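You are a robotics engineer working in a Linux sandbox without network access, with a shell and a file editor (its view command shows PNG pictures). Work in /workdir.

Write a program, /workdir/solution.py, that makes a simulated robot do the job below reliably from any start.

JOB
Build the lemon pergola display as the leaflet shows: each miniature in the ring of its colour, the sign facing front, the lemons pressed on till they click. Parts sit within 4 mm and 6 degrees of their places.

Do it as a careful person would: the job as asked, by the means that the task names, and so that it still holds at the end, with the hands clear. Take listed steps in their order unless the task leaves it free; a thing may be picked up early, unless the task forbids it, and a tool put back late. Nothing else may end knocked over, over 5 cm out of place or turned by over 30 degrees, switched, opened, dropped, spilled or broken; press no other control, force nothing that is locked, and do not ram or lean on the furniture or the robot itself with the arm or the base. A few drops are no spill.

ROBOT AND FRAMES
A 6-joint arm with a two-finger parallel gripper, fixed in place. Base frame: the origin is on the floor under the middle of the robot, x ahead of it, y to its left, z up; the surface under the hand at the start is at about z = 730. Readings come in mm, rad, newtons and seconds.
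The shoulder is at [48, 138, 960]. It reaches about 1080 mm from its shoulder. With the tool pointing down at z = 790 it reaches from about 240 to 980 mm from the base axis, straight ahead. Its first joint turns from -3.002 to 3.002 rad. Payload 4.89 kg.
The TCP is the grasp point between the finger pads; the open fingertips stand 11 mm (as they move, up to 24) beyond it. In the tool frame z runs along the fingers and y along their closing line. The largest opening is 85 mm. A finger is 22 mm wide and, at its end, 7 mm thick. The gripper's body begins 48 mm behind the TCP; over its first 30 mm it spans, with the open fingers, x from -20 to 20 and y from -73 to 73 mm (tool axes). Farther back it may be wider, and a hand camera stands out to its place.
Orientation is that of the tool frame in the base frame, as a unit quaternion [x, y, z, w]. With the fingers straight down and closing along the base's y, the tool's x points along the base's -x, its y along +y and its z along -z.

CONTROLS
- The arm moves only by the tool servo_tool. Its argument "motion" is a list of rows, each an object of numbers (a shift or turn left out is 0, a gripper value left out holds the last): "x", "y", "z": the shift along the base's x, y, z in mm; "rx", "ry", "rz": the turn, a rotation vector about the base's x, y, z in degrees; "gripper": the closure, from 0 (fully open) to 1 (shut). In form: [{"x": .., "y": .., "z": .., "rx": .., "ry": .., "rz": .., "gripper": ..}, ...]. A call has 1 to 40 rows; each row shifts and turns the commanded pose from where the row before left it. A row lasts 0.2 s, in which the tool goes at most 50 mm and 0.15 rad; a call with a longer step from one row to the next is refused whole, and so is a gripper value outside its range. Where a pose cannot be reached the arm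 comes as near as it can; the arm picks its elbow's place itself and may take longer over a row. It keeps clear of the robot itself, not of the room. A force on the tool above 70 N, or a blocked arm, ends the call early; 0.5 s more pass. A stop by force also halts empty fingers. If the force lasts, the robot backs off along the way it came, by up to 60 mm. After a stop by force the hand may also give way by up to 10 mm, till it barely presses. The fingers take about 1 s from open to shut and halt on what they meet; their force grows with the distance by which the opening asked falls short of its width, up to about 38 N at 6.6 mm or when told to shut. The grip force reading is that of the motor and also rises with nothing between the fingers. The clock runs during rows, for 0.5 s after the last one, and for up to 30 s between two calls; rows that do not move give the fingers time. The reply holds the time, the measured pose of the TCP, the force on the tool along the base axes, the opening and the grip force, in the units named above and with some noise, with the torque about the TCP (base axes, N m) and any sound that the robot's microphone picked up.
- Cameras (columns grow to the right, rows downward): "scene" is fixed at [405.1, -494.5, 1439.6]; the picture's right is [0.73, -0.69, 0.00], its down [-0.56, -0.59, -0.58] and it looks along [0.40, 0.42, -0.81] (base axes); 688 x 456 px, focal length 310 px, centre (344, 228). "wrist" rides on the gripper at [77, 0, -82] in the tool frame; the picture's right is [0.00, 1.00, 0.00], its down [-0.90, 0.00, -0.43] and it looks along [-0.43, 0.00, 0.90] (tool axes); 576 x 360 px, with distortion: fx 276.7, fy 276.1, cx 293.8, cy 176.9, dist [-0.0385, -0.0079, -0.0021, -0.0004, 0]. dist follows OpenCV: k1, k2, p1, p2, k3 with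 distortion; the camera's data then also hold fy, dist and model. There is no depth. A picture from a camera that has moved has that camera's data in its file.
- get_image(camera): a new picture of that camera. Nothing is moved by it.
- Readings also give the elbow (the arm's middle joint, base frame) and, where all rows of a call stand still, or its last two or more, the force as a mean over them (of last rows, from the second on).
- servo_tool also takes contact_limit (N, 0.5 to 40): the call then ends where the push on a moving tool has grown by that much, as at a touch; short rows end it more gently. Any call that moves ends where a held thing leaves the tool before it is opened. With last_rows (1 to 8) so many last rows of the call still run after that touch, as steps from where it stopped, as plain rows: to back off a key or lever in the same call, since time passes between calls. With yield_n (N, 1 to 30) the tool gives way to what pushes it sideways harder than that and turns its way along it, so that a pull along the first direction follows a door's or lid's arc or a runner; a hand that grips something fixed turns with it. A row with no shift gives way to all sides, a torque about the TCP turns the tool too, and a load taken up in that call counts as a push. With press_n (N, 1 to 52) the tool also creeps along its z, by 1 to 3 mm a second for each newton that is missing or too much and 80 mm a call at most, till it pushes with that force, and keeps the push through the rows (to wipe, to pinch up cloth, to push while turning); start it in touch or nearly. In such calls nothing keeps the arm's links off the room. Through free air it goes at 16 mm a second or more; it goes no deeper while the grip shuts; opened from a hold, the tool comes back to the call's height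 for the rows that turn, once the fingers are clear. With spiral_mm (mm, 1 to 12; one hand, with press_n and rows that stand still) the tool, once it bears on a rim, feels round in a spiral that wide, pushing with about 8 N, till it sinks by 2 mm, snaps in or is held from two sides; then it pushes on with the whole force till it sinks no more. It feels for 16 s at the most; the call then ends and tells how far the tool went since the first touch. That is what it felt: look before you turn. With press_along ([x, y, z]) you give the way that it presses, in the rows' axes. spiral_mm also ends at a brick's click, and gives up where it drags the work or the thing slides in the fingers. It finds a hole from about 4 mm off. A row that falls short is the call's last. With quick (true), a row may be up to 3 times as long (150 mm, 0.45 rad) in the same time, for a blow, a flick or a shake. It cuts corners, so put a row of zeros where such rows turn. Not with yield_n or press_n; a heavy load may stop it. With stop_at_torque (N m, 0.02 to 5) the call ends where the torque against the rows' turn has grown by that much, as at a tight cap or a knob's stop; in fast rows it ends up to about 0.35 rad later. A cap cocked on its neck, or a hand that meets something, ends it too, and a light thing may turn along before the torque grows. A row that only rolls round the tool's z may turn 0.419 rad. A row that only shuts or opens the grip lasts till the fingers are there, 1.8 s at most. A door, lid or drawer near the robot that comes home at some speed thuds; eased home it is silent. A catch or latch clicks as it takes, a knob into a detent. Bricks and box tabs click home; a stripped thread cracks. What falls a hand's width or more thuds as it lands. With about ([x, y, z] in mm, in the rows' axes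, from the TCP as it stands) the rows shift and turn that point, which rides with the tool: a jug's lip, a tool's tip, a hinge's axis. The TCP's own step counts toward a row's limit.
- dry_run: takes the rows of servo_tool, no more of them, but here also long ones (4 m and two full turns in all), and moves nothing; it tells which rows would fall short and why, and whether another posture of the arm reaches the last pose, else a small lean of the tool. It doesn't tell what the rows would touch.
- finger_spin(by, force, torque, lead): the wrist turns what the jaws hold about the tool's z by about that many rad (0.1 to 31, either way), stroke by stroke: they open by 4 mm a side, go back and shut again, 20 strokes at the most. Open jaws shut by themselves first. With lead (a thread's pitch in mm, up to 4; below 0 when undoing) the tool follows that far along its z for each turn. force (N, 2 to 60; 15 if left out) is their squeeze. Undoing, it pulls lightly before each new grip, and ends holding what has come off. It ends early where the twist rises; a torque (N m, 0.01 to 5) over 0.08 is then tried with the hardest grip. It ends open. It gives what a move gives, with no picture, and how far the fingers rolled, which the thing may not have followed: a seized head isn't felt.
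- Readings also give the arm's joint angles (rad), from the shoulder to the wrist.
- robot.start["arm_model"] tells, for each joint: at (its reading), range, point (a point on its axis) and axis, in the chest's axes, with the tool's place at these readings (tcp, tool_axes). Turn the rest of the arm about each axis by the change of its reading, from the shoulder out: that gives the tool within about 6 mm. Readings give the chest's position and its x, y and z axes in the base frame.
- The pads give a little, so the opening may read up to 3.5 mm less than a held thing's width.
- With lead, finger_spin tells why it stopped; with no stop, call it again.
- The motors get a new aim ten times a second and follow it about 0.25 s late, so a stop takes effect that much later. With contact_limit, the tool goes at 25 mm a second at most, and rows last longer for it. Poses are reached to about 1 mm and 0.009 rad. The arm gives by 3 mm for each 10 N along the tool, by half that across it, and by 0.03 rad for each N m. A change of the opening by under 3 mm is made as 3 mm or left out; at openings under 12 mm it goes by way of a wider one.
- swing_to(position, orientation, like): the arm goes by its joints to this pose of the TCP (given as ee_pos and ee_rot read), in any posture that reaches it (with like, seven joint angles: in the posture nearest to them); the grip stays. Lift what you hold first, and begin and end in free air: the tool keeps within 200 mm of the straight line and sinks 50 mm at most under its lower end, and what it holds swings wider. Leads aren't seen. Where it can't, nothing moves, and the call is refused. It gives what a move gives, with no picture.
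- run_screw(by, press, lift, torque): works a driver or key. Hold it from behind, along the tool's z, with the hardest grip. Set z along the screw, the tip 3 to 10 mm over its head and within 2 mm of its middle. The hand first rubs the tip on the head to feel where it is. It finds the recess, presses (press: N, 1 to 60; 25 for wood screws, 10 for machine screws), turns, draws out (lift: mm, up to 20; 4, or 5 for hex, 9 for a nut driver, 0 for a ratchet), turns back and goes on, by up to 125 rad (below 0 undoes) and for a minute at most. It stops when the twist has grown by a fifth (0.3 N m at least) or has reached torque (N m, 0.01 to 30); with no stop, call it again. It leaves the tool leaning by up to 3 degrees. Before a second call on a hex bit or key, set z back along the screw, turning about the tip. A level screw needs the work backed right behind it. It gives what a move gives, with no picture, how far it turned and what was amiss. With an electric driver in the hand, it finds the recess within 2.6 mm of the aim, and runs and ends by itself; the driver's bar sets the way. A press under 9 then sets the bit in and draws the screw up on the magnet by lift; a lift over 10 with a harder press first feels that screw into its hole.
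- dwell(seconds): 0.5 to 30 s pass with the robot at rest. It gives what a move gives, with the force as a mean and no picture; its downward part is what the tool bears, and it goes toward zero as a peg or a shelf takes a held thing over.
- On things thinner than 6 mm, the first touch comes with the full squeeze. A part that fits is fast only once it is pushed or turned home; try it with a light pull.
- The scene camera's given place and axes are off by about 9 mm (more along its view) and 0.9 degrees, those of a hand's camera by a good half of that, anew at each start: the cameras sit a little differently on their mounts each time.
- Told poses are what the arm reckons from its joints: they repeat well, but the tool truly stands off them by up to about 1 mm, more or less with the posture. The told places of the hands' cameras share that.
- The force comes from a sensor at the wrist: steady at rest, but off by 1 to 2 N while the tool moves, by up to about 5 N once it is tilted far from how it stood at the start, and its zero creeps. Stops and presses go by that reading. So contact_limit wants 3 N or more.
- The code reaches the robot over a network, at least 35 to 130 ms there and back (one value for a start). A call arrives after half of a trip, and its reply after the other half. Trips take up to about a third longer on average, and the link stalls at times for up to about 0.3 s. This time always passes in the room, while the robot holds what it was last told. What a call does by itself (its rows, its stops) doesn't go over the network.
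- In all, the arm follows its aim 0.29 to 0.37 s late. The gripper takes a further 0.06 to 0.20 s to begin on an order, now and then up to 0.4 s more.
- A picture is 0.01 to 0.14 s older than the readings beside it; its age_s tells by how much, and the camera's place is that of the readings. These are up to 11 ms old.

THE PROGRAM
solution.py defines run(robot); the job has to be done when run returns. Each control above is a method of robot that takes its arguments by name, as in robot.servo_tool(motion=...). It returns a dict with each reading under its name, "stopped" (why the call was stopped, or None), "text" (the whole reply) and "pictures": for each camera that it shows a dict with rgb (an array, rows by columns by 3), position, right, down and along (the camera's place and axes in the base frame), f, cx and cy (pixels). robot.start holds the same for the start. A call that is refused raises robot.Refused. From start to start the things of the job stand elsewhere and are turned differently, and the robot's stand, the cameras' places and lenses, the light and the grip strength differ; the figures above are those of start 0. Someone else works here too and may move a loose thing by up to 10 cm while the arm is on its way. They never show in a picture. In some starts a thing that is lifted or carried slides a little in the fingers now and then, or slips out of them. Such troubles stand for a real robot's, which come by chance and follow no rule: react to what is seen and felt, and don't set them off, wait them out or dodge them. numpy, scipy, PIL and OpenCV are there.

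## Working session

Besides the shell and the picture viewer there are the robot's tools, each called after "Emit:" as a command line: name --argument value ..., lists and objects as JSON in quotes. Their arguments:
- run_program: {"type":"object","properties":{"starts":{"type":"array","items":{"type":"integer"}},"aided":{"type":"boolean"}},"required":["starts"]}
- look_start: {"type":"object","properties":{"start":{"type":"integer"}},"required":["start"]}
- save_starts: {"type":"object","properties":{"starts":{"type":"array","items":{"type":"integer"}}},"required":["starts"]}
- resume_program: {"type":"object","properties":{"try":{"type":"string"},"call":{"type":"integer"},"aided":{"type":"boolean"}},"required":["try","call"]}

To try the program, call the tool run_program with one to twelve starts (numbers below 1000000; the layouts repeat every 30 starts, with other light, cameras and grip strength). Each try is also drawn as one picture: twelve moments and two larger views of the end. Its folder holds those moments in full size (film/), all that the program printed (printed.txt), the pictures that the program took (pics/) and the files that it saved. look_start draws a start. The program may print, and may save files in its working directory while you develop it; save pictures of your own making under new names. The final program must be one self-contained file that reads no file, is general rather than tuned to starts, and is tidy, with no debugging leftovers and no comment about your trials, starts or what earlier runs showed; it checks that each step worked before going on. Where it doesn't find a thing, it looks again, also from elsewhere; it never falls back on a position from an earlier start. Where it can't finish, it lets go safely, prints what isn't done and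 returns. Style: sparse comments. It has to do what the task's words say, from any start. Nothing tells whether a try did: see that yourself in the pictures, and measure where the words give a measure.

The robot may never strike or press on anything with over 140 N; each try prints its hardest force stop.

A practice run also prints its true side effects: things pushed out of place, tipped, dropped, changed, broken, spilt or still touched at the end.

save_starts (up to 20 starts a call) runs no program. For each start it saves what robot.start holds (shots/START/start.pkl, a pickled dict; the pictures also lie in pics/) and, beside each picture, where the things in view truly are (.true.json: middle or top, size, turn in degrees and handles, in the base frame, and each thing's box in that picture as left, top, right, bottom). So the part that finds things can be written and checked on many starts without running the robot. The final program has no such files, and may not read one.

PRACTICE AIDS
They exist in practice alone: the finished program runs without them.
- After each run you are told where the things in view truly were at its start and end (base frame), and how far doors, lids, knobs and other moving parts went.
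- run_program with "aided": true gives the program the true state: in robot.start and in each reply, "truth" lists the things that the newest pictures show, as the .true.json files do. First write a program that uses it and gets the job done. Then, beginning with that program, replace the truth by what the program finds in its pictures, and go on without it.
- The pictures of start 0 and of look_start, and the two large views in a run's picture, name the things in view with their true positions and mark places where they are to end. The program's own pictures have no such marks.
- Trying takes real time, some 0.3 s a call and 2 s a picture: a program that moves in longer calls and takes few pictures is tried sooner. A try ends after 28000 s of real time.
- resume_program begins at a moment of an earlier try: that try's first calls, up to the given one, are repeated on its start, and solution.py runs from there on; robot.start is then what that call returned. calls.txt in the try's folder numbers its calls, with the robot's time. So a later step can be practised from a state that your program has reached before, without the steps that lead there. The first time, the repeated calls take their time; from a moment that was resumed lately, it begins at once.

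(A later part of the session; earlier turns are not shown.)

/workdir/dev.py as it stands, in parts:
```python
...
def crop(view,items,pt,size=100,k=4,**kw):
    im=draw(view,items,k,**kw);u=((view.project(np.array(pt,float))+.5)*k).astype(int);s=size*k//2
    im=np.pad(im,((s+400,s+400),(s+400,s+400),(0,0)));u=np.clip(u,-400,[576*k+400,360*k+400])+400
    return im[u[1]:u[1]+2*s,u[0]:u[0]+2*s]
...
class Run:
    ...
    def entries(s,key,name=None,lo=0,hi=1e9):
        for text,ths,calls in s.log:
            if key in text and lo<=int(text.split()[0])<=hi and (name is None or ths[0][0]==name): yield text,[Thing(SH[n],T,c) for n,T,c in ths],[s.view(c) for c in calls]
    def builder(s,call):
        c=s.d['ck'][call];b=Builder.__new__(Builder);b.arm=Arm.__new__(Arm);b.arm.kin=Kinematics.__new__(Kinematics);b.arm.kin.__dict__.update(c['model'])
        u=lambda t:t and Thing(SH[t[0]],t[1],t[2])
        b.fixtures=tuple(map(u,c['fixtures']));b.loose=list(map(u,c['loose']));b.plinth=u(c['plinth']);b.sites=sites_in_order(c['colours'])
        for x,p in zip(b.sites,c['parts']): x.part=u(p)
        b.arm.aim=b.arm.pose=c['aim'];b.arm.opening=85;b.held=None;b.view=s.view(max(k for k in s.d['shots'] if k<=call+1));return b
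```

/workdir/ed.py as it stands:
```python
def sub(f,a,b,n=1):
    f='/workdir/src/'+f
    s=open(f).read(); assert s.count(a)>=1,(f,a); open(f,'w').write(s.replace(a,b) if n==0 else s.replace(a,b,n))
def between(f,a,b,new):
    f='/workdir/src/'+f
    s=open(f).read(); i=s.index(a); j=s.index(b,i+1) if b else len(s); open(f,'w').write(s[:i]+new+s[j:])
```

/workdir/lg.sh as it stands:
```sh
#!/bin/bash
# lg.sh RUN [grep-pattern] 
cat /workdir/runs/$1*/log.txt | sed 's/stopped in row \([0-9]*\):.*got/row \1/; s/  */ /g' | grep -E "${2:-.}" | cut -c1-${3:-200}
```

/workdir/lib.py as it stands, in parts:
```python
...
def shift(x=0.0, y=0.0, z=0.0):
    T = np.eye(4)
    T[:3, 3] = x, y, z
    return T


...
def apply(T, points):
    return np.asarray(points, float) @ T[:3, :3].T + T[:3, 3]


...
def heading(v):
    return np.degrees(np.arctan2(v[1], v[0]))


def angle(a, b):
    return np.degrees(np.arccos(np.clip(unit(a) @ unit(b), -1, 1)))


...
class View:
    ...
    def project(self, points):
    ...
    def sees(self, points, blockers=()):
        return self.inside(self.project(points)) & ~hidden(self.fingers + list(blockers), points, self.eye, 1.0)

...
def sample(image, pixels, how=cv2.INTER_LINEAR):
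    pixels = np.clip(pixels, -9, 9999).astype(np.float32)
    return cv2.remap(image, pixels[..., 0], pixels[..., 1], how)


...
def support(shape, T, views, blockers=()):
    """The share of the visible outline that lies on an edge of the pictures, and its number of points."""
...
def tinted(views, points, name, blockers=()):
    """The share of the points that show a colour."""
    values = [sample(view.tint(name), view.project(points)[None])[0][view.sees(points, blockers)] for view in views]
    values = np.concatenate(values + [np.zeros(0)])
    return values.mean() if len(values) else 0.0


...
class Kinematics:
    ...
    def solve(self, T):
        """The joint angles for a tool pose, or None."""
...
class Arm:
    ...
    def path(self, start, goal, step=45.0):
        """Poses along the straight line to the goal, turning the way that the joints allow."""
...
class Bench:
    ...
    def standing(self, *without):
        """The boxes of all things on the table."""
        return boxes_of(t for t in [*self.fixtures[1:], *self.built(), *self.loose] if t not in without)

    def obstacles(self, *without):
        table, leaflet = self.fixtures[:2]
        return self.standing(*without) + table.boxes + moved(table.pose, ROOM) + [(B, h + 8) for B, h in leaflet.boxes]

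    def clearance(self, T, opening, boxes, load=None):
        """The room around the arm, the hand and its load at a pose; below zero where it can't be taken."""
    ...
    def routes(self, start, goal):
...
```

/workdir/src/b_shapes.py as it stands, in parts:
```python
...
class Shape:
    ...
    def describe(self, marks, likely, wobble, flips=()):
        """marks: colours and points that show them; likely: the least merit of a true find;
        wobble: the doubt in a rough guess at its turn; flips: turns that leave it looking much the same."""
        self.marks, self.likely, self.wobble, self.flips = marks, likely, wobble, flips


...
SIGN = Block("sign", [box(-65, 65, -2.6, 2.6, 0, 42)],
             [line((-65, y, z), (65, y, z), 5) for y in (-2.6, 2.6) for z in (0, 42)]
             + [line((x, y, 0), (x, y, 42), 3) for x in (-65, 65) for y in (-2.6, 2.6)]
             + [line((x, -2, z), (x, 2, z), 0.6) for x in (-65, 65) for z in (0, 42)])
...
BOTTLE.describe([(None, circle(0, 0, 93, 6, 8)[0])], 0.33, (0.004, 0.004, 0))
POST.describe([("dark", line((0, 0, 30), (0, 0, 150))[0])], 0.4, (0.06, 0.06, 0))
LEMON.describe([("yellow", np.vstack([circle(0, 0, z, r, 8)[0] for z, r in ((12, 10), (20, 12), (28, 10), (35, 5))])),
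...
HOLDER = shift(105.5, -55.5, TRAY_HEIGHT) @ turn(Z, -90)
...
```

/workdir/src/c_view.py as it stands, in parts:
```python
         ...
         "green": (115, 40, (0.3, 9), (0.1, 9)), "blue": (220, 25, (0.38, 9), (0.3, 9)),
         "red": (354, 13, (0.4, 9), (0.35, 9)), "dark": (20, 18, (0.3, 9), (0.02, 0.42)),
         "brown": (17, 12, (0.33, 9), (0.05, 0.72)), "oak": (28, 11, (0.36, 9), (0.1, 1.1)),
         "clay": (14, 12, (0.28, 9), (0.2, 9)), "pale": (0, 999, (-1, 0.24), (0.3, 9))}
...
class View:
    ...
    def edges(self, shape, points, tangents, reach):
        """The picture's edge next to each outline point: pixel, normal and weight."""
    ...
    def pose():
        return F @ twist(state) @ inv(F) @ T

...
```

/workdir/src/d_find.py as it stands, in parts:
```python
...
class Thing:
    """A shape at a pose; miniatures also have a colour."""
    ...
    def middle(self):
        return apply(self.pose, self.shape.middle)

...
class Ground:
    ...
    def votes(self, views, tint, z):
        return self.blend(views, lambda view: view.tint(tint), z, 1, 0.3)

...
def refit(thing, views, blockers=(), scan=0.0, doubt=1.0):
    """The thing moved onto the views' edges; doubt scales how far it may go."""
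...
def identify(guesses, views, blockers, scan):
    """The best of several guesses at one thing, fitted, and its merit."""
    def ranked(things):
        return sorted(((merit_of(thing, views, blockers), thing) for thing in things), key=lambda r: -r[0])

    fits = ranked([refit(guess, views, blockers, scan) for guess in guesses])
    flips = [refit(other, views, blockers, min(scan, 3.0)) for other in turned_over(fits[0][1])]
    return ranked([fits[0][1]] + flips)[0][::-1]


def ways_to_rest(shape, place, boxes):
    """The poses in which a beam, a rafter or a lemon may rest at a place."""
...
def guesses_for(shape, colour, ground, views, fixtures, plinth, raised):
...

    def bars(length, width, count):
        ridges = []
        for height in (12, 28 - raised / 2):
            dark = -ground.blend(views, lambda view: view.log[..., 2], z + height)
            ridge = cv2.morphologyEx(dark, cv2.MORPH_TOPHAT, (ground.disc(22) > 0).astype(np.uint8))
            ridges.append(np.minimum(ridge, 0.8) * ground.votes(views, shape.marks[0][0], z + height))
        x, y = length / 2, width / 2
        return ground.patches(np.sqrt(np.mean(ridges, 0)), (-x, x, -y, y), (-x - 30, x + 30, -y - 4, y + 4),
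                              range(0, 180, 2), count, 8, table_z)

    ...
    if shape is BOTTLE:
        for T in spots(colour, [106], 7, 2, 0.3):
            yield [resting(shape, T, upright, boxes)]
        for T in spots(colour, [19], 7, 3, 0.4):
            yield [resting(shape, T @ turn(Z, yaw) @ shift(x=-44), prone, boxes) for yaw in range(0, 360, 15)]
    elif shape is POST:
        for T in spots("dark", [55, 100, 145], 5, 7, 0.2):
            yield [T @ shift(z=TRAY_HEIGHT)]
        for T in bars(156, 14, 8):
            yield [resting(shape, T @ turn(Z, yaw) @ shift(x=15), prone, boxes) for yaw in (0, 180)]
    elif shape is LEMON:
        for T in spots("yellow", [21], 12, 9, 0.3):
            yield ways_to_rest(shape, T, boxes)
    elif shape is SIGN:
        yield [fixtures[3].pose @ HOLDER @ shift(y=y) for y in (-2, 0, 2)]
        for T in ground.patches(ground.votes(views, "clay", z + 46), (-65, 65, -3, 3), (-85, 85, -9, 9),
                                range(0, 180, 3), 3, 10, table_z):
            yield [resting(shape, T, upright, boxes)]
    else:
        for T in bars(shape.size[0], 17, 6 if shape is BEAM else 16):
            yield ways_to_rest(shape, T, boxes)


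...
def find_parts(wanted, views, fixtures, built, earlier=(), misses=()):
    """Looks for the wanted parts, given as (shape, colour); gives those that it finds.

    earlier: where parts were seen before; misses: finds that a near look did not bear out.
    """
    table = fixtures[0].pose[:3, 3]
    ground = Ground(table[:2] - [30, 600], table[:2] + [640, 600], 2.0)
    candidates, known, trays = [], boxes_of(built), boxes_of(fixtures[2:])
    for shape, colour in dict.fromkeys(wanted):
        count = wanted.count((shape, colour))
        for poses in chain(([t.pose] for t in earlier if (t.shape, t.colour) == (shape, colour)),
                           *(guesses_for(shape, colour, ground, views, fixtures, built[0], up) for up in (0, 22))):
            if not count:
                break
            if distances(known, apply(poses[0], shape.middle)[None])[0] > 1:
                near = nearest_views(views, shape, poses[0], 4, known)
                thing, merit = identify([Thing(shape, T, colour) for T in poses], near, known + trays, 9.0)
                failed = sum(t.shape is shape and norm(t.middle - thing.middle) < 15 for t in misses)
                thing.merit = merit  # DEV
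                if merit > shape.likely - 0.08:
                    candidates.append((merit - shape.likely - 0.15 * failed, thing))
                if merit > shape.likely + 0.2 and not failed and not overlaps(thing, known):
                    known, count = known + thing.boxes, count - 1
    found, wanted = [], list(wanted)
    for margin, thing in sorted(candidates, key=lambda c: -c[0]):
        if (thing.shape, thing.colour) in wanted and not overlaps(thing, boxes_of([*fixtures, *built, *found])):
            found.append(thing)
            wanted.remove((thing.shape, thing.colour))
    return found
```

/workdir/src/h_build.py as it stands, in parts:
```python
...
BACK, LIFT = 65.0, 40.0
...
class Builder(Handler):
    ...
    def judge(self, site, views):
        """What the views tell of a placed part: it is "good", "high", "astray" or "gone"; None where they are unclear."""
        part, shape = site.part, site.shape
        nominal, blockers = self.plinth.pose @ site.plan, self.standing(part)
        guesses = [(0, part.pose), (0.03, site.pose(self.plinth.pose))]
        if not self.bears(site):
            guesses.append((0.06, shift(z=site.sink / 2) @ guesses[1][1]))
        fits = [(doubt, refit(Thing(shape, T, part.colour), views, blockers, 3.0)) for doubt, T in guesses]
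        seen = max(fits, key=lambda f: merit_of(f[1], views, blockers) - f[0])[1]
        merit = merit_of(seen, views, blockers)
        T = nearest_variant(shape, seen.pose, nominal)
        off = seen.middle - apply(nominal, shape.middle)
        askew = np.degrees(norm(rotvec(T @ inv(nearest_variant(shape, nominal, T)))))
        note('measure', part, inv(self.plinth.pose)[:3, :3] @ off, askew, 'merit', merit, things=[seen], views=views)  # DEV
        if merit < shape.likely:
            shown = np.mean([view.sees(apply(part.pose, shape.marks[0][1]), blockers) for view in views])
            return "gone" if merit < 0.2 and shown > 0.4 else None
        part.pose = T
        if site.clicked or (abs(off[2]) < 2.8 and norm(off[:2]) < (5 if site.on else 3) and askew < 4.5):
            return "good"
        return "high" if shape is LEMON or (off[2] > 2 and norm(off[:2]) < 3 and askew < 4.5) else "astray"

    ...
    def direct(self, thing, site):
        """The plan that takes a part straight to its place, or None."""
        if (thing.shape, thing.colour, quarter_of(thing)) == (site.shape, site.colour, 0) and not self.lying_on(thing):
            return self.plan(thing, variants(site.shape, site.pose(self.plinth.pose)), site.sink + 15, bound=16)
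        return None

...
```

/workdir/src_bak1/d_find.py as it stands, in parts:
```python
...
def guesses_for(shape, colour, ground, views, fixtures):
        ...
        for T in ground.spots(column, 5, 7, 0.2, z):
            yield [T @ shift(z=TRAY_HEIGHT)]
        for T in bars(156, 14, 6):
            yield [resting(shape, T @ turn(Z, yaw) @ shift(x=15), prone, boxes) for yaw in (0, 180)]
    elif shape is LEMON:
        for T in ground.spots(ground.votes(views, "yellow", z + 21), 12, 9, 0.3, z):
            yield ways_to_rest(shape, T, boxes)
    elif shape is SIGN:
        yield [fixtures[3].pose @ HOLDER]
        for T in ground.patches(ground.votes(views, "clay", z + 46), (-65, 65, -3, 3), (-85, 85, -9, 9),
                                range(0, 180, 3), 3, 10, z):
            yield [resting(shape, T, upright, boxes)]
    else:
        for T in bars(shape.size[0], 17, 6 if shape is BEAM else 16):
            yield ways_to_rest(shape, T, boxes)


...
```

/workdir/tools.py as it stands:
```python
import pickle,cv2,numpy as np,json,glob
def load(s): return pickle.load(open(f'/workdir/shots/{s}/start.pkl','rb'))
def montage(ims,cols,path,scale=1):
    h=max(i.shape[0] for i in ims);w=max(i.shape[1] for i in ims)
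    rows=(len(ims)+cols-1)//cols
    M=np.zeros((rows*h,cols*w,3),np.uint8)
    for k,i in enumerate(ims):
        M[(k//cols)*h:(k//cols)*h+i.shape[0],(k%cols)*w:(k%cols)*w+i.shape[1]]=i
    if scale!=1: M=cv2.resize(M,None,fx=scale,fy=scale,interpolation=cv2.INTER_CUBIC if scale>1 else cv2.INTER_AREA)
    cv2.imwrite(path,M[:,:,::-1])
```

Emit:
run_program --starts '[2,3,4,7,8]'

```text
start 2: the program ran to its end; ended at 1043 s after 620 calls; force stops 0; side effects: none; picture: runs/020_start2/film.png
truly, at the start (base frame, mm): tiled pergola plinth middle [692.0, -116.0, 744.0], turned -89.0 degrees; chestnut post middle [820.0, 324.0, 831.0], turned -90.0 degrees; chestnut post middle [820.0, 256.0, 831.0], turned -90.0 degrees; chestnut post middle [820.0, 188.0, 831.0], turned -90.0 degrees; chestnut post middle [820.0, 120.0, 831.0], turned -90.0 degrees; notched beam middle [901.0, -457.0, 744.0], turned -117.0 degrees; notched beam middle [803.0, -415.0, 754.0], turned -90.0 degrees; pergola rafter middle [662.0, -299.0, 754.0], turned -90.0 degrees; pergola rafter middle [662.0, -349.0, 754.0], turned -90.0 degrees; pergola rafter middle [662.0, -399.0, 754.0], turned -90.0 degrees; pergola rafter middle [661.0, -449.0, 754.0], turned -90.0 degrees; lemon display miniature middle [725.0, 165.0, 789.0], turned -77.0 degrees; melon display miniature middle [725.0, 336.0, 789.0], turned -110.0 degrees; pistachio display miniature middle [725.0, 108.0, 789.0], turned -66.0 degrees; aniseed display miniature middle [738.0, 222.0, 789.0], turned -157.0 degrees; berry display miniature middle [725.0, 279.0, 789.0], turned -99.0 degrees
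truly, at the end (base frame, mm): tiled pergola plinth middle [692.0, -116.0, 744.0], turned -89.0 degrees; chestnut post middle [639.0, -227.0, 829.0], turned -134.0 degrees; chestnut post middle [745.0, -5.0, 829.0], turned -118.0 degrees; chestnut post middle [635.0, -7.0, 829.0], turned -104.0 degrees; notched beam middle [747.0, -115.0, 901.0], turned 91.0 degrees; notched beam middle [638.0, -117.0, 901.0], turned -89.0 degrees; pergola rafter middle [693.0, -188.0, 905.0], turned 91.0 degrees; pergola rafter middle [691.0, -45.0, 905.0], turned -89.0 degrees; pergola rafter middle [692.0, -92.0, 905.0], turned -89.0 degrees; pergola rafter middle [693.0, -140.0, 905.0], turned -89.0 degrees; lemon display miniature middle [696.0, -30.0, 801.0], turned -91.0 degrees; melon display miniature middle [696.0, -73.0, 801.0], turned -169.0 degrees; pistachio display miniature middle [697.0, -116.0, 801.0], turned -110.0 degrees; aniseed display miniature middle [698.0, -159.0, 801.0], turned 159.0 degrees; berry display miniature middle [698.0, -201.0, 801.0], turned -158.0 degrees; pergola sign middle [632.0, -118.0, 769.0], turned -89.0 degrees
All parts are placed.
calls 620 cpu 59

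start 3: the program ran to its end; ended at 675 s after 370 calls; force stops 0; side effects: none; picture: runs/020_start3/film.png
truly, at the start (base frame, mm): tiled pergola plinth middle [769.0, -160.0, 744.0], turned -2.0 degrees; chestnut post middle [848.0, 271.0, 831.0], turned -90.0 degrees; chestnut post middle [848.0, 203.0, 831.0], turned -90.0 degrees; chestnut post middle [848.0, 135.0, 831.0], turned -90.0 degrees; chestnut post middle [848.0, 67.0, 831.0], turned -90.0 degrees; notched beam middle [908.0, -482.0, 754.0], turned -93.0 degrees; notched beam middle [860.0, -479.0, 754.0], turned -93.0 degrees; pergola rafter middle [723.0, -306.0, 735.0], turned -93.0 degrees; pergola rafter middle [722.0, -407.0, 754.0], turned -93.0 degrees; pergola rafter middle [726.0, -473.0, 754.0], turned -94.0 degrees; pergola rafter middle [716.0, -506.0, 754.0], turned -93.0 degrees; lemon display miniature middle [753.0, 112.0, 789.0], turned -77.0 degrees; melon display miniature middle [753.0, 283.0, 789.0], turned -110.0 degrees; pistachio display miniature middle [753.0, 55.0, 789.0], turned -66.0 degrees; aniseed display miniature middle [753.0, 169.0, 789.0], turned -88.0 degrees; berry display miniature middle [753.0, 226.0, 789.0], turned -99.0 degrees
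truly, at the end (base frame, mm): tiled pergola plinth middle [769.0, -160.0, 744.0], turned -2.0 degrees; chestnut post middle [848.0, 271.0, 831.0], turned -90.0 degrees; chestnut post middle [661.0, -99.0, 829.0], turned -125.0 degrees; chestnut post middle [657.0, -210.0, 829.0], turned -123.0 degrees; chestnut post middle [876.0, -220.0, 829.0], turned -107.0 degrees; notched beam middle [908.0, -482.0, 754.0], turned -93.0 degrees; notched beam middle [860.0, -480.0, 754.0], turned -93.0 degrees; pergola rafter middle [723.0, -306.0, 735.0], turned -93.0 degrees; pergola rafter middle [722.0, -407.0, 754.0], turned -93.0 degrees; pergola rafter middle [726.0, -474.0, 754.0], turned -94.0 degrees; pergola rafter middle [716.0, -507.0, 754.0], turned -93.0 degrees; lemon display miniature middle [683.0, -151.0, 803.0], turned -94.0 degrees; melon display miniature middle [726.0, -152.0, 801.0], turned -142.0 degrees; pistachio display miniature middle [768.0, -154.0, 801.0], turned -83.0 degrees; aniseed display miniature middle [812.0, -156.0, 801.0], turned -120.0 degrees; berry display miniature middle [855.0, -158.0, 801.0], turned -131.0 degrees
Not done: the post at (-110, 55) on the plinth is missing.
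Not done: the post at (110, 55) on the plinth is missing.
Not done: the beam at (0, -55) on the plinth is missing.
Not done: the beam at (0, 55) on the plinth is missing.
Not done: the rafter at (-72, 0) on the plinth is missing.
Not done: the rafter at (-24, 0) on the plinth is missing.
Not done: the rafter at (24, 0) on the plinth is missing.
Not done: the rafter at (72, 0) on the plinth is missing.
Not done: the lemon at (-110, -55) on the plinth is missing.
Not done: the lemon at (110, -55) on the plinth is missing.
Not done: the lemon at (-110, 55) on the plinth is missing.
Not done: the lemon at (110, 55) on the plinth is missing.
The work stopped because the post at (-110, 55) on the plinth has fallen.
calls 370 cpu 81

start 4: the program ran to its end; ended at 1077 s after 583 calls; force stops 0; side effects: none; picture: runs/020_start4/film.png
truly, at the start (base frame, mm): tiled pergola plinth middle [695.0, -100.0, 744.0], turned 87.0 degrees; chestnut post middle [819.0, 318.0, 831.0], turned -89.0 degrees; chestnut post middle [820.0, 250.0, 831.0], turned -89.0 degrees; chestnut post middle [821.0, 182.0, 831.0], turned -89.0 degrees; chestnut post middle [823.0, 114.0, 831.0], turned -89.0 degrees; notched beam middle [886.0, -362.0, 741.0], turned 82.0 degrees; notched beam middle [790.0, -411.0, 754.0], turned -90.0 degrees; pergola rafter middle [648.0, -296.0, 754.0], turned -90.0 degrees; pergola rafter middle [648.0, -346.0, 754.0], turned -90.0 degrees; pergola rafter middle [667.0, -389.0, 754.0], turned 96.0 degrees; pergola rafter middle [648.0, -446.0, 754.0], turned -90.0 degrees; lemon display miniature middle [727.0, 157.0, 789.0], turned -76.0 degrees; melon display miniature middle [744.0, 339.0, 789.0], turned -141.0 degrees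; pistachio display miniature middle [728.0, 100.0, 789.0], turned -65.0 degrees; aniseed display miniature middle [726.0, 214.0, 789.0], turned -87.0 degrees; berry display miniature middle [725.0, 271.0, 789.0], turned -98.0 degrees
truly, at the end (base frame, mm): tiled pergola plinth middle [695.0, -100.0, 744.0], turned 87.0 degrees; chestnut post middle [634.0, -207.0, 829.0], turned -137.0 degrees; chestnut post middle [645.0, 13.0, 829.0], turned -107.0 degrees; chestnut post middle [755.0, 7.0, 829.0], turned -90.0 degrees; notched beam middle [639.0, -97.0, 901.0], turned 87.0 degrees; notched beam middle [749.0, -102.0, 901.0], turned 87.0 degrees; pergola rafter middle [697.0, -28.0, 905.0], turned 87.0 degrees; pergola rafter middle [691.0, -172.0, 905.0], turned -93.0 degrees; pergola rafter middle [696.0, -75.0, 905.0], turned 87.0 degrees; pergola rafter middle [693.0, -124.0, 905.0], turned -93.0 degrees; lemon display miniature middle [686.0, -186.0, 801.0], turned -109.0 degrees; melon display miniature middle [688.0, -142.0, 801.0], turned 156.0 degrees; pistachio display miniature middle [690.0, -100.0, 801.0], turned -113.0 degrees; aniseed display miniature middle [691.0, -57.0, 801.0], turned -135.0 degrees; berry display miniature middle [694.0, -13.0, 801.0], turned -161.0 degrees; pergola sign middle [755.0, -103.0, 769.0], turned 87.0 degrees
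All parts are placed.
calls 583 cpu 82

start 7: the program ran to its end; ended at 486 s after 268 calls; force stops 0; side effects: none; picture: runs/020_start7/film.png
truly, at the start (base frame, mm): tiled pergola plinth middle [830.0, -143.0, 744.0], turned -89.0 degrees; chestnut post middle [898.0, 271.0, 831.0], turned -90.0 degrees; chestnut post middle [898.0, 203.0, 831.0], turned -90.0 degrees; chestnut post middle [898.0, 135.0, 831.0], turned -90.0 degrees; chestnut post middle [898.0, 67.0, 831.0], turned -90.0 degrees; notched beam middle [997.0, -494.0, 738.0], turned -88.0 degrees; notched beam middle [880.0, -483.0, 754.0], turned -92.0 degrees; pergola rafter middle [780.0, -348.0, 754.0], turned 69.0 degrees; pergola rafter middle [741.0, -413.0, 754.0], turned -92.0 degrees; pergola rafter middle [702.0, -459.0, 754.0], turned 72.0 degrees; pergola rafter middle [737.0, -513.0, 754.0], turned -92.0 degrees; lemon display miniature middle [803.0, 112.0, 789.0], turned -77.0 degrees; melon display miniature middle [794.0, 274.0, 789.0], turned 4.0 degrees; pistachio display miniature middle [803.0, 55.0, 789.0], turned -66.0 degrees; aniseed display miniature middle [803.0, 169.0, 789.0], turned -88.0 degrees; berry display miniature middle [803.0, 226.0, 789.0], turned -99.0 degrees
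truly, at the end (base frame, mm): tiled pergola plinth middle [830.0, -143.0, 744.0], turned -89.0 degrees; chestnut post middle [898.0, 271.0, 831.0], turned -90.0 degrees; chestnut post middle [898.0, 203.0, 831.0], turned -90.0 degrees; chestnut post middle [898.0, 135.0, 831.0], turned -90.0 degrees; chestnut post middle [898.0, 67.0, 831.0], turned -90.0 degrees; notched beam middle [997.0, -494.0, 738.0], turned -88.0 degrees; notched beam middle [880.0, -483.0, 754.0], turned -92.0 degrees; pergola rafter middle [780.0, -348.0, 754.0], turned 69.0 degrees; pergola rafter middle [741.0, -413.0, 754.0], turned -92.0 degrees; pergola rafter middle [702.0, -459.0, 754.0], turned 72.0 degrees; pergola rafter middle [737.0, -513.0, 754.0], turned -92.0 degrees; lemon display miniature middle [834.0, -57.0, 801.0], turned -91.0 degrees; melon display miniature middle [835.0, -99.0, 801.0], turned -41.0 degrees; pistachio display miniature middle [835.0, -142.0, 801.0], turned -110.0 degrees; aniseed display miniature middle [836.0, -185.0, 801.0], turned -132.0 degrees; berry display miniature middle [836.0, -228.0, 801.0], turned -158.0 degrees
Not done: the sign at (0, -60) on the plinth is missing.
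Not done: the post at (-110, -55) on the plinth is missing.
Not done: the post at (110, -55) on the plinth is missing.
Not done: the post at (-110, 55) on the plinth is missing.
Not done: the post at (110, 55) on the plinth is missing.
Not done: the beam at (0, -55) on the plinth is missing.
Not done: the beam at (0, 55) on the plinth is missing.
Not done: the rafter at (-72, 0) on the plinth is missing.
Not done: the rafter at (-24, 0) on the plinth is missing.
Not done: the rafter at (24, 0) on the plinth is missing.
Not done: the rafter at (72, 0) on the plinth is missing.
Not done: the lemon at (-110, -55) on the plinth is missing.
Not done: the lemon at (110, -55) on the plinth is missing.
Not done: the lemon at (-110, 55) on the plinth is missing.
Not done: the lemon at (110, 55) on the plinth is missing.
The work stopped because there is no clear way for the arm.
calls 268 cpu 93

start 8: the program ran to its end; ended at 1248 s after 692 calls; force stops 0; side effects: none; picture: runs/020_start8/film.png
truly, at the start (base frame, mm): tiled pergola plinth middle [573.0, 1.0, 744.0], turned 135.0 degrees; chestnut post middle [689.0, 427.0, 831.0], turned -93.0 degrees; chestnut post middle [686.0, 359.0, 831.0], turned -93.0 degrees; chestnut post middle [683.0, 291.0, 831.0], turned -93.0 degrees; chestnut post middle [680.0, 223.0, 831.0], turned -93.0 degrees; notched beam middle [761.0, -331.0, 754.0], turned -90.0 degrees; notched beam middle [713.0, -331.0, 754.0], turned -90.0 degrees; pergola rafter middle [571.0, -216.0, 754.0], turned -90.0 degrees; pergola rafter middle [571.0, -266.0, 754.0], turned -90.0 degrees; pergola rafter middle [569.0, -401.0, 743.0], turned -89.0 degrees; pergola rafter middle [572.0, -366.0, 754.0], turned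 -90.0 degrees; lemon display miniature middle [587.0, 273.0, 789.0], turned -80.0 degrees; melon display miniature middle [595.0, 443.0, 789.0], turned -113.0 degrees; pistachio display miniature middle [585.0, 216.0, 789.0], turned -69.0 degrees; aniseed display miniature middle [590.0, 330.0, 789.0], turned -91.0 degrees; berry display miniature middle [592.0, 387.0, 789.0], turned -102.0 degrees
truly, at the end (base frame, mm): tiled pergola plinth middle [573.0, 1.0, 744.0], turned 135.0 degrees; chestnut post middle [456.0, 40.0, 829.0], turned -142.0 degrees; chestnut post middle [535.0, 119.0, 829.0], turned -104.0 degrees; chestnut post middle [690.0, -38.0, 829.0], turned -122.0 degrees; chestnut post middle [612.0, -116.0, 829.0], turned -122.0 degrees; notched beam middle [535.0, -38.0, 901.0], turned -45.0 degrees; notched beam middle [613.0, 40.0, 901.0], turned -45.0 degrees; pergola rafter middle [590.0, -16.0, 905.0], turned -45.0 degrees; pergola rafter middle [557.0, 18.0, 905.0], turned -45.0 degrees; pergola rafter middle [625.0, -50.0, 905.0], turned -45.0 degrees; pergola rafter middle [523.0, 52.0, 905.0], turned -45.0 degrees; lemon display miniature middle [631.0, -63.0, 801.0], turned -110.0 degrees; melon display miniature middle [599.0, -32.0, 801.0], turned -157.0 degrees; pistachio display miniature middle [569.0, -2.0, 801.0], turned -92.0 degrees; aniseed display miniature middle [539.0, 28.0, 801.0], turned -136.0 degrees; berry display miniature middle [508.0, 58.0, 801.0], turned -132.0 degrees
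Not done: the rafter at (-72, 0) on the plinth may not sit right.
All parts are placed.
calls 692 cpu 109
```

```bash
cd /workdir; for s in 2 3 4 7 8; do echo "== $s"; ./lg.sh 020_start$s 'TROUBLE|STOP|CRASH|stage|set down|surveyed|spiral|touch|press |thud|crash|pop' 190; done
```

```text
== 2
 47 89.6 STOP None [-2.3 0.1 26.0]
 50 95.0 STOP None [0.2 -1.0 -1.3]
 419 722.0 touch 3.79 [0.2 -0.9 0.4]
 420 723.9 press 20 high 3.69 [-0.8 -0.6 20.4] 0
 421 725.7 press 35 high 3.59 [-1.5 -0.4 34.7] 0
 422 727.6 press 50 high 3.39 [-2.5 -1.2 51.5] 0
 423 729.6 STOP None [0.6 -1.1 0.2]
== 3
 149 271.3 TROUBLE the sign is not where it was
 173 297.8 surveyed 15 15 [-0.1 0.0 0.1]
 177 313.8 TROUBLE the sign is not where it was
 201 342.5 surveyed 15 15 [0.0 -0.0 -0.2]
 205 363.4 TROUBLE the sign is not where it was
 229 394.7 surveyed 15 15 [0.1 -0.1 -0.1]
 321 591.7 TROUBLE the post at (-110, 55) on the plinth has fallen
 345 619.3 surveyed 12 12 [-0.0 0.1 -0.2]
 369 671.2 TROUBLE the post at (-110, 55) on the plinth has fallen
== 4
 175 326.4 touch 3.81 [-0.2 -0.1 -0.3]
 176 328.2 press 20 high -0.79 [-2.8 2.6 18.7] 0
 298 556.0 stage beam 7.05 tilts 2.94 0.00 open 30 [25.0 -0.0 19.1] to [684.2 387.1 757.1]
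 310 586.8 set down 1.09
 502 936.4 stage lemon 1.78 tilts 4.19 4.24 open 44 [-17.0 0.0 20.0] to [718.5 143.6 771.4]
 509 949.2 TROUBLE the fingers did not close on the lemon
 531 973.0 surveyed 1 1 [-0.3 0.5 -0.1]
 535 982.2 stage lemon 1.92 tilts 2.19 2.19 open 44 [-17.0 0.0 20.0] to [720.7 109.1 770.7]
 548 1010.6 set down -0.30
== 7
 58 118.4 touch 2.55 [0.4 0.1 1.6]
 59 120.4 press 20 high -0.15 [-3.3 0.1 20.1] 0
 155 295.4 TROUBLE the sign is not where it was
 179 319.5 surveyed 15 15 [0.1 0.2 -0.0]
 184 341.0 TROUBLE there is no clear way for the arm
 206 363.9 surveyed 15 15 [-0.0 -0.3 -0.0]
 210 389.5 TROUBLE the sign is not where it was
 234 415.3 surveyed 15 15 [0.1 -0.0 0.1]
 239 438.4 TROUBLE there is no clear way for the arm
 263 465.2 surveyed 15 15 [-0.1 0.4 -0.1]
 267 482.3 TROUBLE the sign is not where it was
== 8
 85 153.1 STOP stopped in row 7: the held thing left the tool; the commanded pose is now the measured one [0.1 0.3 0.2]
 85 153.1 TROUBLE the green miniature did not come away
 109 173.8 surveyed 18 18 [-0.1 -0.1 0.2]
 335 624.6 stage rafter 10.97 tilts 1.09 68.00 open 23 [-12.0 22.1 0.0] to [636.4 -43.7 920.1]
 346 655.7 set down 1.63
 355 682.5 TROUBLE the rafter is not where it was
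 379 707.6 surveyed 8 8 [-0.1 0.0 0.1]
 468 851.6 touch 2.79 [1.2 -0.1 0.9]
 469 853.5 press 20 high 2.00 [0.7 -1.4 19.3] 0
 470 855.5 press 35 high 1.60 [-0.3 -1.6 34.9] 0
 471 857.4 press 50 high 1.70 [-0.9 -1.9 49.8] 0
 472 859.5 STOP None [0.8 -0.2 0.2]
 482 880.7 touch 3.03 [0.9 -0.5 0.9]
 483 882.6 press 20 high 2.14 [0.3 -0.7 19.0] 0
 484 884.6 press 35 high 1.64 [-0.5 -1.2 34.6] 0
 485 886.5 press 50 high 1.74 [-1.3 -2.3 49.8] 0
 486 888.6 STOP None [1.1 -0.1 0.1]
 496 909.8 touch 2.60 [1.2 -0.2 0.7]
 497 911.7 press 20 high 2.21 [0.2 -0.9 19.6] 0
 498 913.6 press 35 high 2.01 [-0.1 -1.3 34.6] 0
 499 915.6 press 50 high 1.61 [-0.8 -1.7 50.0] 0
 500 917.7 STOP None [0.9 -0.6 -0.3]
 682 1227.0 STOP None [1.1 -4.5 5.8]
```

```bash
cd /workdir && for s in 3 7; do ./lg.sh 020_start$s 'inspect sign|measure (sign|post|yellow)' 130; done; python3 - <<'E'
from dev import *
rows=[]
for run,key,name,ks in (('020_start3','inspect','sign',(0,1)),('020_start7','inspect','sign',(0,1)),('020_start3','measure','post',(2,-1))):
    r=Run(run);E=list(r.entries(key,name));row=[]
    for k in ks:
        text,ths,vs=E[k];t=ths[0]
        for v in vs: 
            row.append(crop(v,[(t.shape,t.pose)],t.middle,200,2,gamma=.8)[50:350,50:350])
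            print(run,v.call,round(support(t.shape,t.pose,[v])[0],2),[round(tinted([v],apply(t.pose,m[1]),m[0]),2) for m in t.shape.marks],sample(v.hsv,v.project(apply(t.pose,t.shape.marks[0][1]))[None])[0].mean(0))
    rows.append(np.hstack(row))
cv2.imwrite('tmp/a.png',np.vstack(rows)[...,::-1])
E
```

```text
 51 93.9 measure yellow miniature [0.4 -0.3 2.3] 0.23 merit 0.60
 149 271.3 inspect sign [712.7 -576.7 753.9] [-0.9 0.6 0.3] tilt 2.97 merit 0.08
 177 313.8 inspect sign [550.2 -20.9 753.1] [1.6 4.8 2.4] tilt 6.01 merit 0.04
 205 363.4 inspect sign [906.6 290.3 762.1] [5.7 3.1 -3.2] tilt 18.84 merit 0.02
 233 413.9 inspect sign [712.4 -577.7 757.7] [0.8 -1.4 -2.8] tilt 3.17 merit 0.81
 250 449.8 measure sign [-0.8 0.8 -0.8] 2.75 merit 0.86
 271 497.1 measure post [0.4 0.5 0.0] 0.26 merit 0.82
 295 545.5 measure post [-0.6 0.3 0.3] 0.45 merit 0.80
 319 588.1 measure post [0.6 -0.2 -0.4] 0.54 merit 0.26
 321 591.7 measure post [0.5 -0.2 -0.3] 0.54 merit 0.08
 369 671.2 measure post [-0.3 1.0 0.2] 0.64 merit 0.08
 53 103.3 measure yellow miniature [0.3 0.5 2.9] 0.44 merit 0.65
 63 125.5 measure yellow miniature [-0.0 0.3 0.4] 0.61 merit 0.66
 155 295.4 inspect sign [734.7 -575.4 757.7] [0.8 7.2 -0.2] tilt 0.27 merit 0.07
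 183 337.3 inspect sign [734.0 -583.5 757.7] [-0.2 -1.3 -0.4] tilt 2.82 merit 0.83
 210 389.5 inspect sign [734.5 -576.6 757.6] [1.0 7.0 0.1] tilt 2.84 merit 0.06
 238 434.9 inspect sign [734.1 -583.5 757.6] [-0.3 -0.1 0.7] tilt 1.69 merit 0.77
 267 482.3 inspect sign [600.0 -13.6 752.3] [1.6 -0.4 2.7] tilt 5.63 merit 0.04
020_start3 147 0.49 [np.float64(0.0), np.float64(0.0), np.float64(0.9)] [198.45   0.13   0.65]
020_start3 149 0.45 [np.float64(0.0), np.float64(0.0), np.float64(0.9)] [191.3    0.1    0.65]
020_start3 175 0.29 [np.float64(0.0), np.float64(0.0), np.float64(0.94)] [189.73   0.15   0.9 ]
020_start3 177 0.21 [np.float64(0.3), np.float64(0.25), np.float64(0.38)] [177.25   0.19   0.38]
020_start7 153 0.35 [np.float64(0.0), np.float64(0.0), np.float64(0.99)] [35.02  0.14  0.7 ]
020_start7 155 0.5 [np.float64(0.0), np.float64(0.0), np.float64(0.85)] [245.94   0.22   0.35]
020_start7 181 0.52 [np.float64(1.0), np.float64(0.0), np.float64(0.95)] [18.58  0.51  0.68]
020_start7 183 0.57 [np.float64(0.97), np.float64(0.0), np.float64(0.93)] [18.44  0.39  0.81]
020_start3 317 0.74 [np.float64(0.66)] [23.23  0.49  0.4 ]
020_start3 319 0.69 [np.float64(0.16)] [24.33  0.58  0.46]
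020_start3 367 0.76 [np.float64(0.58)] [23.01  0.5   0.41]
020_start3 369 0.63 [np.float64(0.0)] [24.23  0.56  0.57]
```

View /workdir/tmp/a.png

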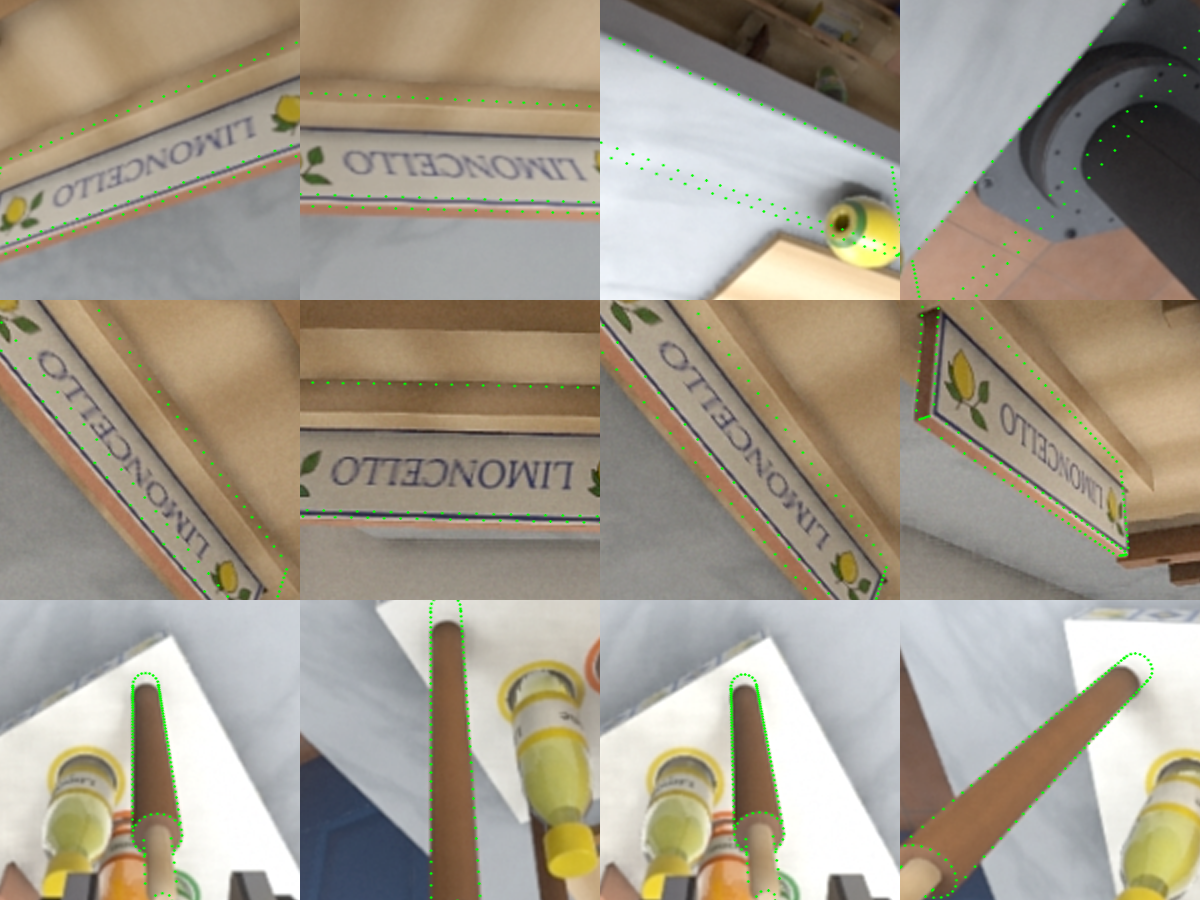

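```bash
cd /workdir && python3 - <<'E'
from dev import *
from collections import defaultdict
S=defaultdict(list)
for run in ('015','020_start2','020_start3','020_start4','020_start7','020_start8'):
    r=Run(run)
    for key in ('inspect','measure','hover'):
        for text,ths,vs in r.entries(key):
            t=ths[0]
            if len(vs)>2 or support(t.shape,t.pose,vs)[0]<.5: continue
            if t.shape is SIGN and float(text.split()[-1])<.4: continue
            for v in vs:
                P=apply(t.pose,t.shape.marks[0][1]);m=v.sees(P)
                if m.sum()<4: continue
                h=np.median(sample(v.hsv,v.project(P)[None])[0][m],0);h[0]=(h[0]+60)%360-60
                S[str(t)].append(h)
    print(run,r.d['white'])
for k,v in S.items(): 
    v=np.array(v);print(k,len(v),*[np.percentile(v[:,i],[0,4,50,96,100]) for i in range(3)])
E
./lg.sh 020_start7 | sed -n '/^ *179/,/^ *184/p'; ./lg.sh 020_start4 | sed -n '/^ *49[0-9]/,/^ *550/p' | grep -v -E 'creep|track'| cut -c1-140
```

```text
015 [250. 246. 234.]
020_start2 [224. 211. 197.]
020_start3 [235.  235.  228.5]
020_start4 [234. 235. 231.]
020_start7 [221.  215.  200.5]
020_start8 [245.  240.  229.5]
yellow miniature 28 [47.8  47.92 50.37 51.28 51.32] [0.67 0.68 0.79 0.88 0.88] [0.52 0.59 0.85 1.07 1.1 ]
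orange miniature 30 [18.07 18.59 21.58 22.48 23.14] [0.71 0.72 0.79 0.83 0.85] [0.57 0.6  0.83 1.01 1.07]
green miniature 33 [114.47 114.99 120.82 123.98 131.95] [0.41 0.43 0.5  0.54 0.55] [0.37 0.41 0.58 0.81 0.93]
blue miniature 30 [219.52 220.12 220.98 222.84 223.19] [0.5  0.61 0.71 0.76 0.78] [0.59 0.63 0.86 1.05 1.08]
red miniature 30 [-24.75 -10.66  -4.41 191.97 249.6 ] [0.47 0.53 0.7  0.75 0.75] [0.5  0.51 0.69 0.84 0.85]
sign 31 [16.36 16.86 18.67 19.9  20.01] [0.36 0.37 0.45 0.51 0.51] [0.53 0.6  0.73 0.85 0.88]
post 102 [17.07 19.94 23.1  24.55 25.66] [0.41 0.45 0.55 0.62 0.69] [0.16 0.2  0.31 0.43 0.57]
beam 45 [19.68 20.08 21.92 23.47 23.62] [0.39 0.39 0.46 0.56 0.64] [0.23 0.27 0.44 0.56 0.68]
rafter 101 [26.85 27.33 28.73 30.43 30.98] [0.42 0.44 0.53 0.67 0.7 ] [0.28 0.32 0.54 0.73 0.79]
lemon 34 [45.71 48.55 50.59 51.64 52.18] [0.66 0.69 0.74 0.76 0.76] [0.67 0.71 0.89 1.05 1.07]
 179 319.5 surveyed 15 15 [0.1 0.2 -0.0]
 179 319.5 --- checkpoint 5 cpu 45.58
 183 337.3 inspect sign [734.0 -583.5 757.7] [-0.2 -1.3 -0.4] tilt 2.82 merit 0.83
 183 337.3 plan 7.70 tilts 2.82 0.00 open 12 [-25.0 -0.0 56.8]
 184 341.0 TROUBLE there is no clear way for the arm
 491 919.1 lowered high 0.97 [-0.3 -1.0] [-2.4 1.8 -0.8] [-0.3 -0.5 -0.1]
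 492 920.7 pushed high 0.80 [0.0 -0.6] [-2.5 1.9 0.1] [-0.4 -0.6 -0.1]
 493 922.6 SOUND heard: snap
 493 922.6 pushed hard high -0.02 [0.2 -0.7] [-3.0 1.9 -0.7] [-0.3 -0.6 -0.0]
 498 928.0 measure lemon [-0.1 1.0 0.4] 1.84 merit 0.42
 498 928.0 --- checkpoint 19 cpu 70.85
 502 936.4 inspect lemon [674.0 111.9 753.7] [0.1 -0.3 0.1] tilt 85.81 merit 0.51
 502 936.4 stage lemon 1.78 tilts 4.19 4.24 open 44 [-17.0 0.0 20.0] to [718.5 143.6 771.4]
 505 940.6 hover [0.0 -0.0 -0.2] merit 0.48
 507 945.6 shut 0.00 [-0.6 0.3 -0.4] [0.3 1.1 0.5]
 509 949.2 TROUBLE the fingers did not close on the lemon
 531 973.0 surveyed 1 1 [-0.3 0.5 -0.1]
 531 973.0 --- checkpoint 19 cpu 76.37
 535 982.2 inspect lemon [749.0 134.5 753.5] [-0.7 0.7 1.4] tilt 92.19 merit 0.36
 535 982.2 stage lemon 1.92 tilts 2.19 2.19 open 44 [-17.0 0.0 20.0] to [720.7 109.1 770.7]
 538 990.3 hover [0.0 -0.1 -0.1] merit 0.33
 540 995.4 shut 29.60 [-0.2 -0.4 -0.2] [-0.8 0.5 0.4]
 543 1000.8 in hand firm [-0.1 0.0 0.0] [-0.0 1.7 -0.0] merit 0.13
 543 1000.8 in hand slid [-0.6 -0.5 -0.1] [0.0 4.8 -0.1] merit 0.24
 548 1010.6 set down -0.30
 550 1014.0 --- checkpoint 19 cpu 78.03
```

```bash
cd /workdir && python3 - <<'E'
from ed import *
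sub('c_view.py','''"dark": (20, 18, (0.3, 9), (0.02, 0.42)),
         "brown": (17, 12, (0.33, 9), (0.05, 0.72))''','''"dark": (20, 18, (0.3, 9), (0.02, 0.45)),
         "brown": (19, 13, (0.3, 9), (0.02, 0.78))''')
sub('b_shapes.py','POST.describe([("dark",','POST.describe([("brown",')
sub('d_find.py','def bars(length, width, count):','def bars(tint, length, width, count):')
sub('d_find.py','ground.votes(views, shape.marks[0][0], z + height)','ground.votes(views, tint, z + height)')
sub('d_find.py','bars(156, 14, 8)','bars("dark", 156, 14, 8)')
sub('d_find.py','bars(shape.size[0], 17,','bars(shape.marks[0][0], shape.size[0], 17,')
sub('d_find.py','''    fits = ranked([refit(guess, views, blockers, scan) for guess in guesses])
''','''    fits = ranked([refit(guess, views, blockers, scan) for guess in guesses])
    if guesses[0].shape is SIGN:
        # Its printed border draws a wide search away from its true edges.
        jogs = [Thing(SIGN, fits[0][1].pose @ shift(y=y, z=z)) for y in range(-9, 10, 3) for z in (-2, 2)]
        fits = ranked([fits[0][1]] + [refit(jog, views, blockers) for jog in jogs])
''')
sub('d_find.py','''fixtures[3].pose @ HOLDER @ shift(y=y) for y in (-2, 0, 2)]''','''fixtures[3].pose @ HOLDER]''')
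sub('d_find.py','''                if merit > shape.likely - 0.08:''','''                if merit > shape.likely - 0.08 and thing.middle[0] > table[0] + 8:''')
sub('h_build.py','''            return "gone" if merit < 0.2 and shown > 0.4 else None''','''            faint = support(shape, seen.pose, views, blockers)[0] < 0.45
            return "gone" if merit < 0.2 and faint and shown > 0.4 else None''')
E
python3 - <<'E'
from dev import *
for run in ('020_start3','020_start7'):
    r=Run(run);E=list(r.entries('inspect','sign'))
    for text,ths,vs in E:
        c=max(k for k in r.d['ck'] if k<vs[0].call);b=r.builder(c);t=[t for t in b.loose if t.shape is SIGN][0]
        s,m=identify([t],vs,b.standing(t),7.);print(text[:70],'->',s.middle,angle(s.pose[:3,2],Z).round(1),round(m,2),heading(s.pose[:,0]).round())
b=r.builder(179);t=[t for t in b.loose if t.shape is SIGN][0];t.pose=E[1][1][0].pose
b.arm.aim=r.d['shots'][183][1];site=b.sites[5]
cost,hold,pick,place=b.direct(t,site);goal=pick@shift(z=-BACK);start=b.arm.aim;boxes=b.obstacles();k=b.arm.kin
print(k.solve(start),k.solve(goal),start[:3,3],goal[:3,3],b.clearance(start,12,boxes),b.clearance(goal,12,boxes))
for stops in b.routes(start,goal):
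    poses,last=[],start
    for stop in stops:
        if not np.allclose(stop,last,atol=1e-3): poses+=b.arm.path(last,stop,40)
        last=stop
    print([s[:3,3].round().tolist() for s in stops],' '.join(str(round(b.clearance(T,12,boxes))) for T in poses))
E
```

```text
 149  271.3 inspect sign [712.7 -576.7 753.9] [-0.9 0.6 0.3] tilt 2.97 -> [ 712.82 -577.3   756.72] 0.2 0.8 177.0
 177  313.8 inspect sign [550.2 -20.9 753.1] [1.6 4.8 2.4] tilt 6.01 m -> [550.16 -20.88 753.09] 6.0 0.04 -90.0
 205  363.4 inspect sign [906.6 290.3 762.1] [5.7 3.1 -3.2] tilt 18.84 -> [906.18 293.05 763.81] 18.6 0.02 12.0
 233  413.9 inspect sign [712.4 -577.7 757.7] [0.8 -1.4 -2.8] tilt 3.1 -> [ 712.06 -579.44  756.56] 5.0 0.81 177.0
 155  295.4 inspect sign [734.7 -575.4 757.7] [0.8 7.2 -0.2] tilt 0.27 -> [ 734.01 -583.11  757.88] 2.9 0.73 178.0
 183  337.3 inspect sign [734.0 -583.5 757.7] [-0.2 -1.3 -0.4] tilt 2. -> [ 733.92 -583.68  757.84] 3.6 0.83 177.0
 210  389.5 inspect sign [734.5 -576.6 757.6] [1.0 7.0 0.1] tilt 2.84  -> [ 733.75 -583.76  757.87] 4.1 0.76 177.0
 238  434.9 inspect sign [734.1 -583.5 757.6] [-0.3 -0.1 0.7] tilt 1.6 -> [ 734.06 -583.54  757.63] 1.7 0.77 177.0
 267  482.3 inspect sign [600.0 -13.6 752.3] [1.6 -0.4 2.7] tilt 5.63  -> [600.04 -13.61 752.26] 5.6 0.04 -90.0
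[-0.99  0.84  1.58  3.15  1.25 -0.34] [-0.83  1.23  0.36  1.62  1.61 -0.78] [ 679.1 -554.1  843.4] [ 759.52 -579.73  858.35] 34.0 7.969873819056303
[[760.0, -580.0, 858.0]] 34 34 20 4 -13 -17 8
[[679.0, -554.0, 858.0], [748.0, -570.0, 858.0], [760.0, -580.0, 858.0]] 34 34 34 24 10 -6 -16 0 8
[[679.0, -554.0, 858.0], [498.0, -143.0, 858.0], [748.0, -570.0, 858.0], [760.0, -580.0, 858.0]] 34 34 34 34 34 34 34 34 34 34 34 34 34 34 34 34 34 34 34 34 34 34 34 26 5 0 8
[[679.0, -554.0, 898.0], [748.0, -570.0, 898.0], [760.0, -580.0, 858.0]] 34 34 34 34 24 10 -6 -16 0 4 8
[[679.0, -554.0, 898.0], [498.0, -143.0, 898.0], [748.0, -570.0, 898.0], [760.0, -580.0, 858.0]] 34 34 34 34 34 34 34 34 34 34 34 34 34 34 34 34 34 34 34 34 34 34 34 34 26 5 0 4 8
[[679.0, -554.0, 948.0], [736.0, -561.0, 948.0], [760.0, -580.0, 858.0]] 34 34 34 34 34 29 16 2 -11 -5 -2 2 8
[[679.0, -554.0, 948.0], [498.0, -143.0, 948.0], [736.0, -561.0, 948.0], [760.0, -580.0, 858.0]] 34 34 34 34 34 34 34 34 34 34 34 34 34 34 34 34 34 34 34 34 34 34 34 34 34 33 8 -5 -2 2 8
[[679.0, -554.0, 1008.0], [725.0, -551.0, 1008.0], [760.0, -580.0, 858.0]] 34 34 34 34 34 34 34 33 22 9 -4 -6 -5 -3 2 8
[[679.0, -554.0, 1008.0], [498.0, -143.0, 1008.0], [725.0, -551.0, 1008.0], [760.0, -580.0, 858.0]] 34 34 34 34 34 34 34 34 34 34 34 34 34 34 34 34 34 34 34 34 34 34 34 34 34 34 34 16 -6 -5 -3 2 8
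[[679.0, -554.0, 1078.0], [702.0, -532.0, 1078.0], [760.0, -580.0, 858.0]] 34 34 34 34 34 34 34 34 34 34 24 14 4 -2 -5 -6 -4 1 8
[[679.0, -554.0, 1078.0], [498.0, -143.0, 1078.0], [702.0, -532.0, 1078.0], [760.0, -580.0, 858.0]] 34 34 34 34 34 34 34 34 34 34 34 34 34 34 34 34 34 34 34 34 34 34 34 34 34 34 34 34 4 -2 -5 -6 -4 1 8
```

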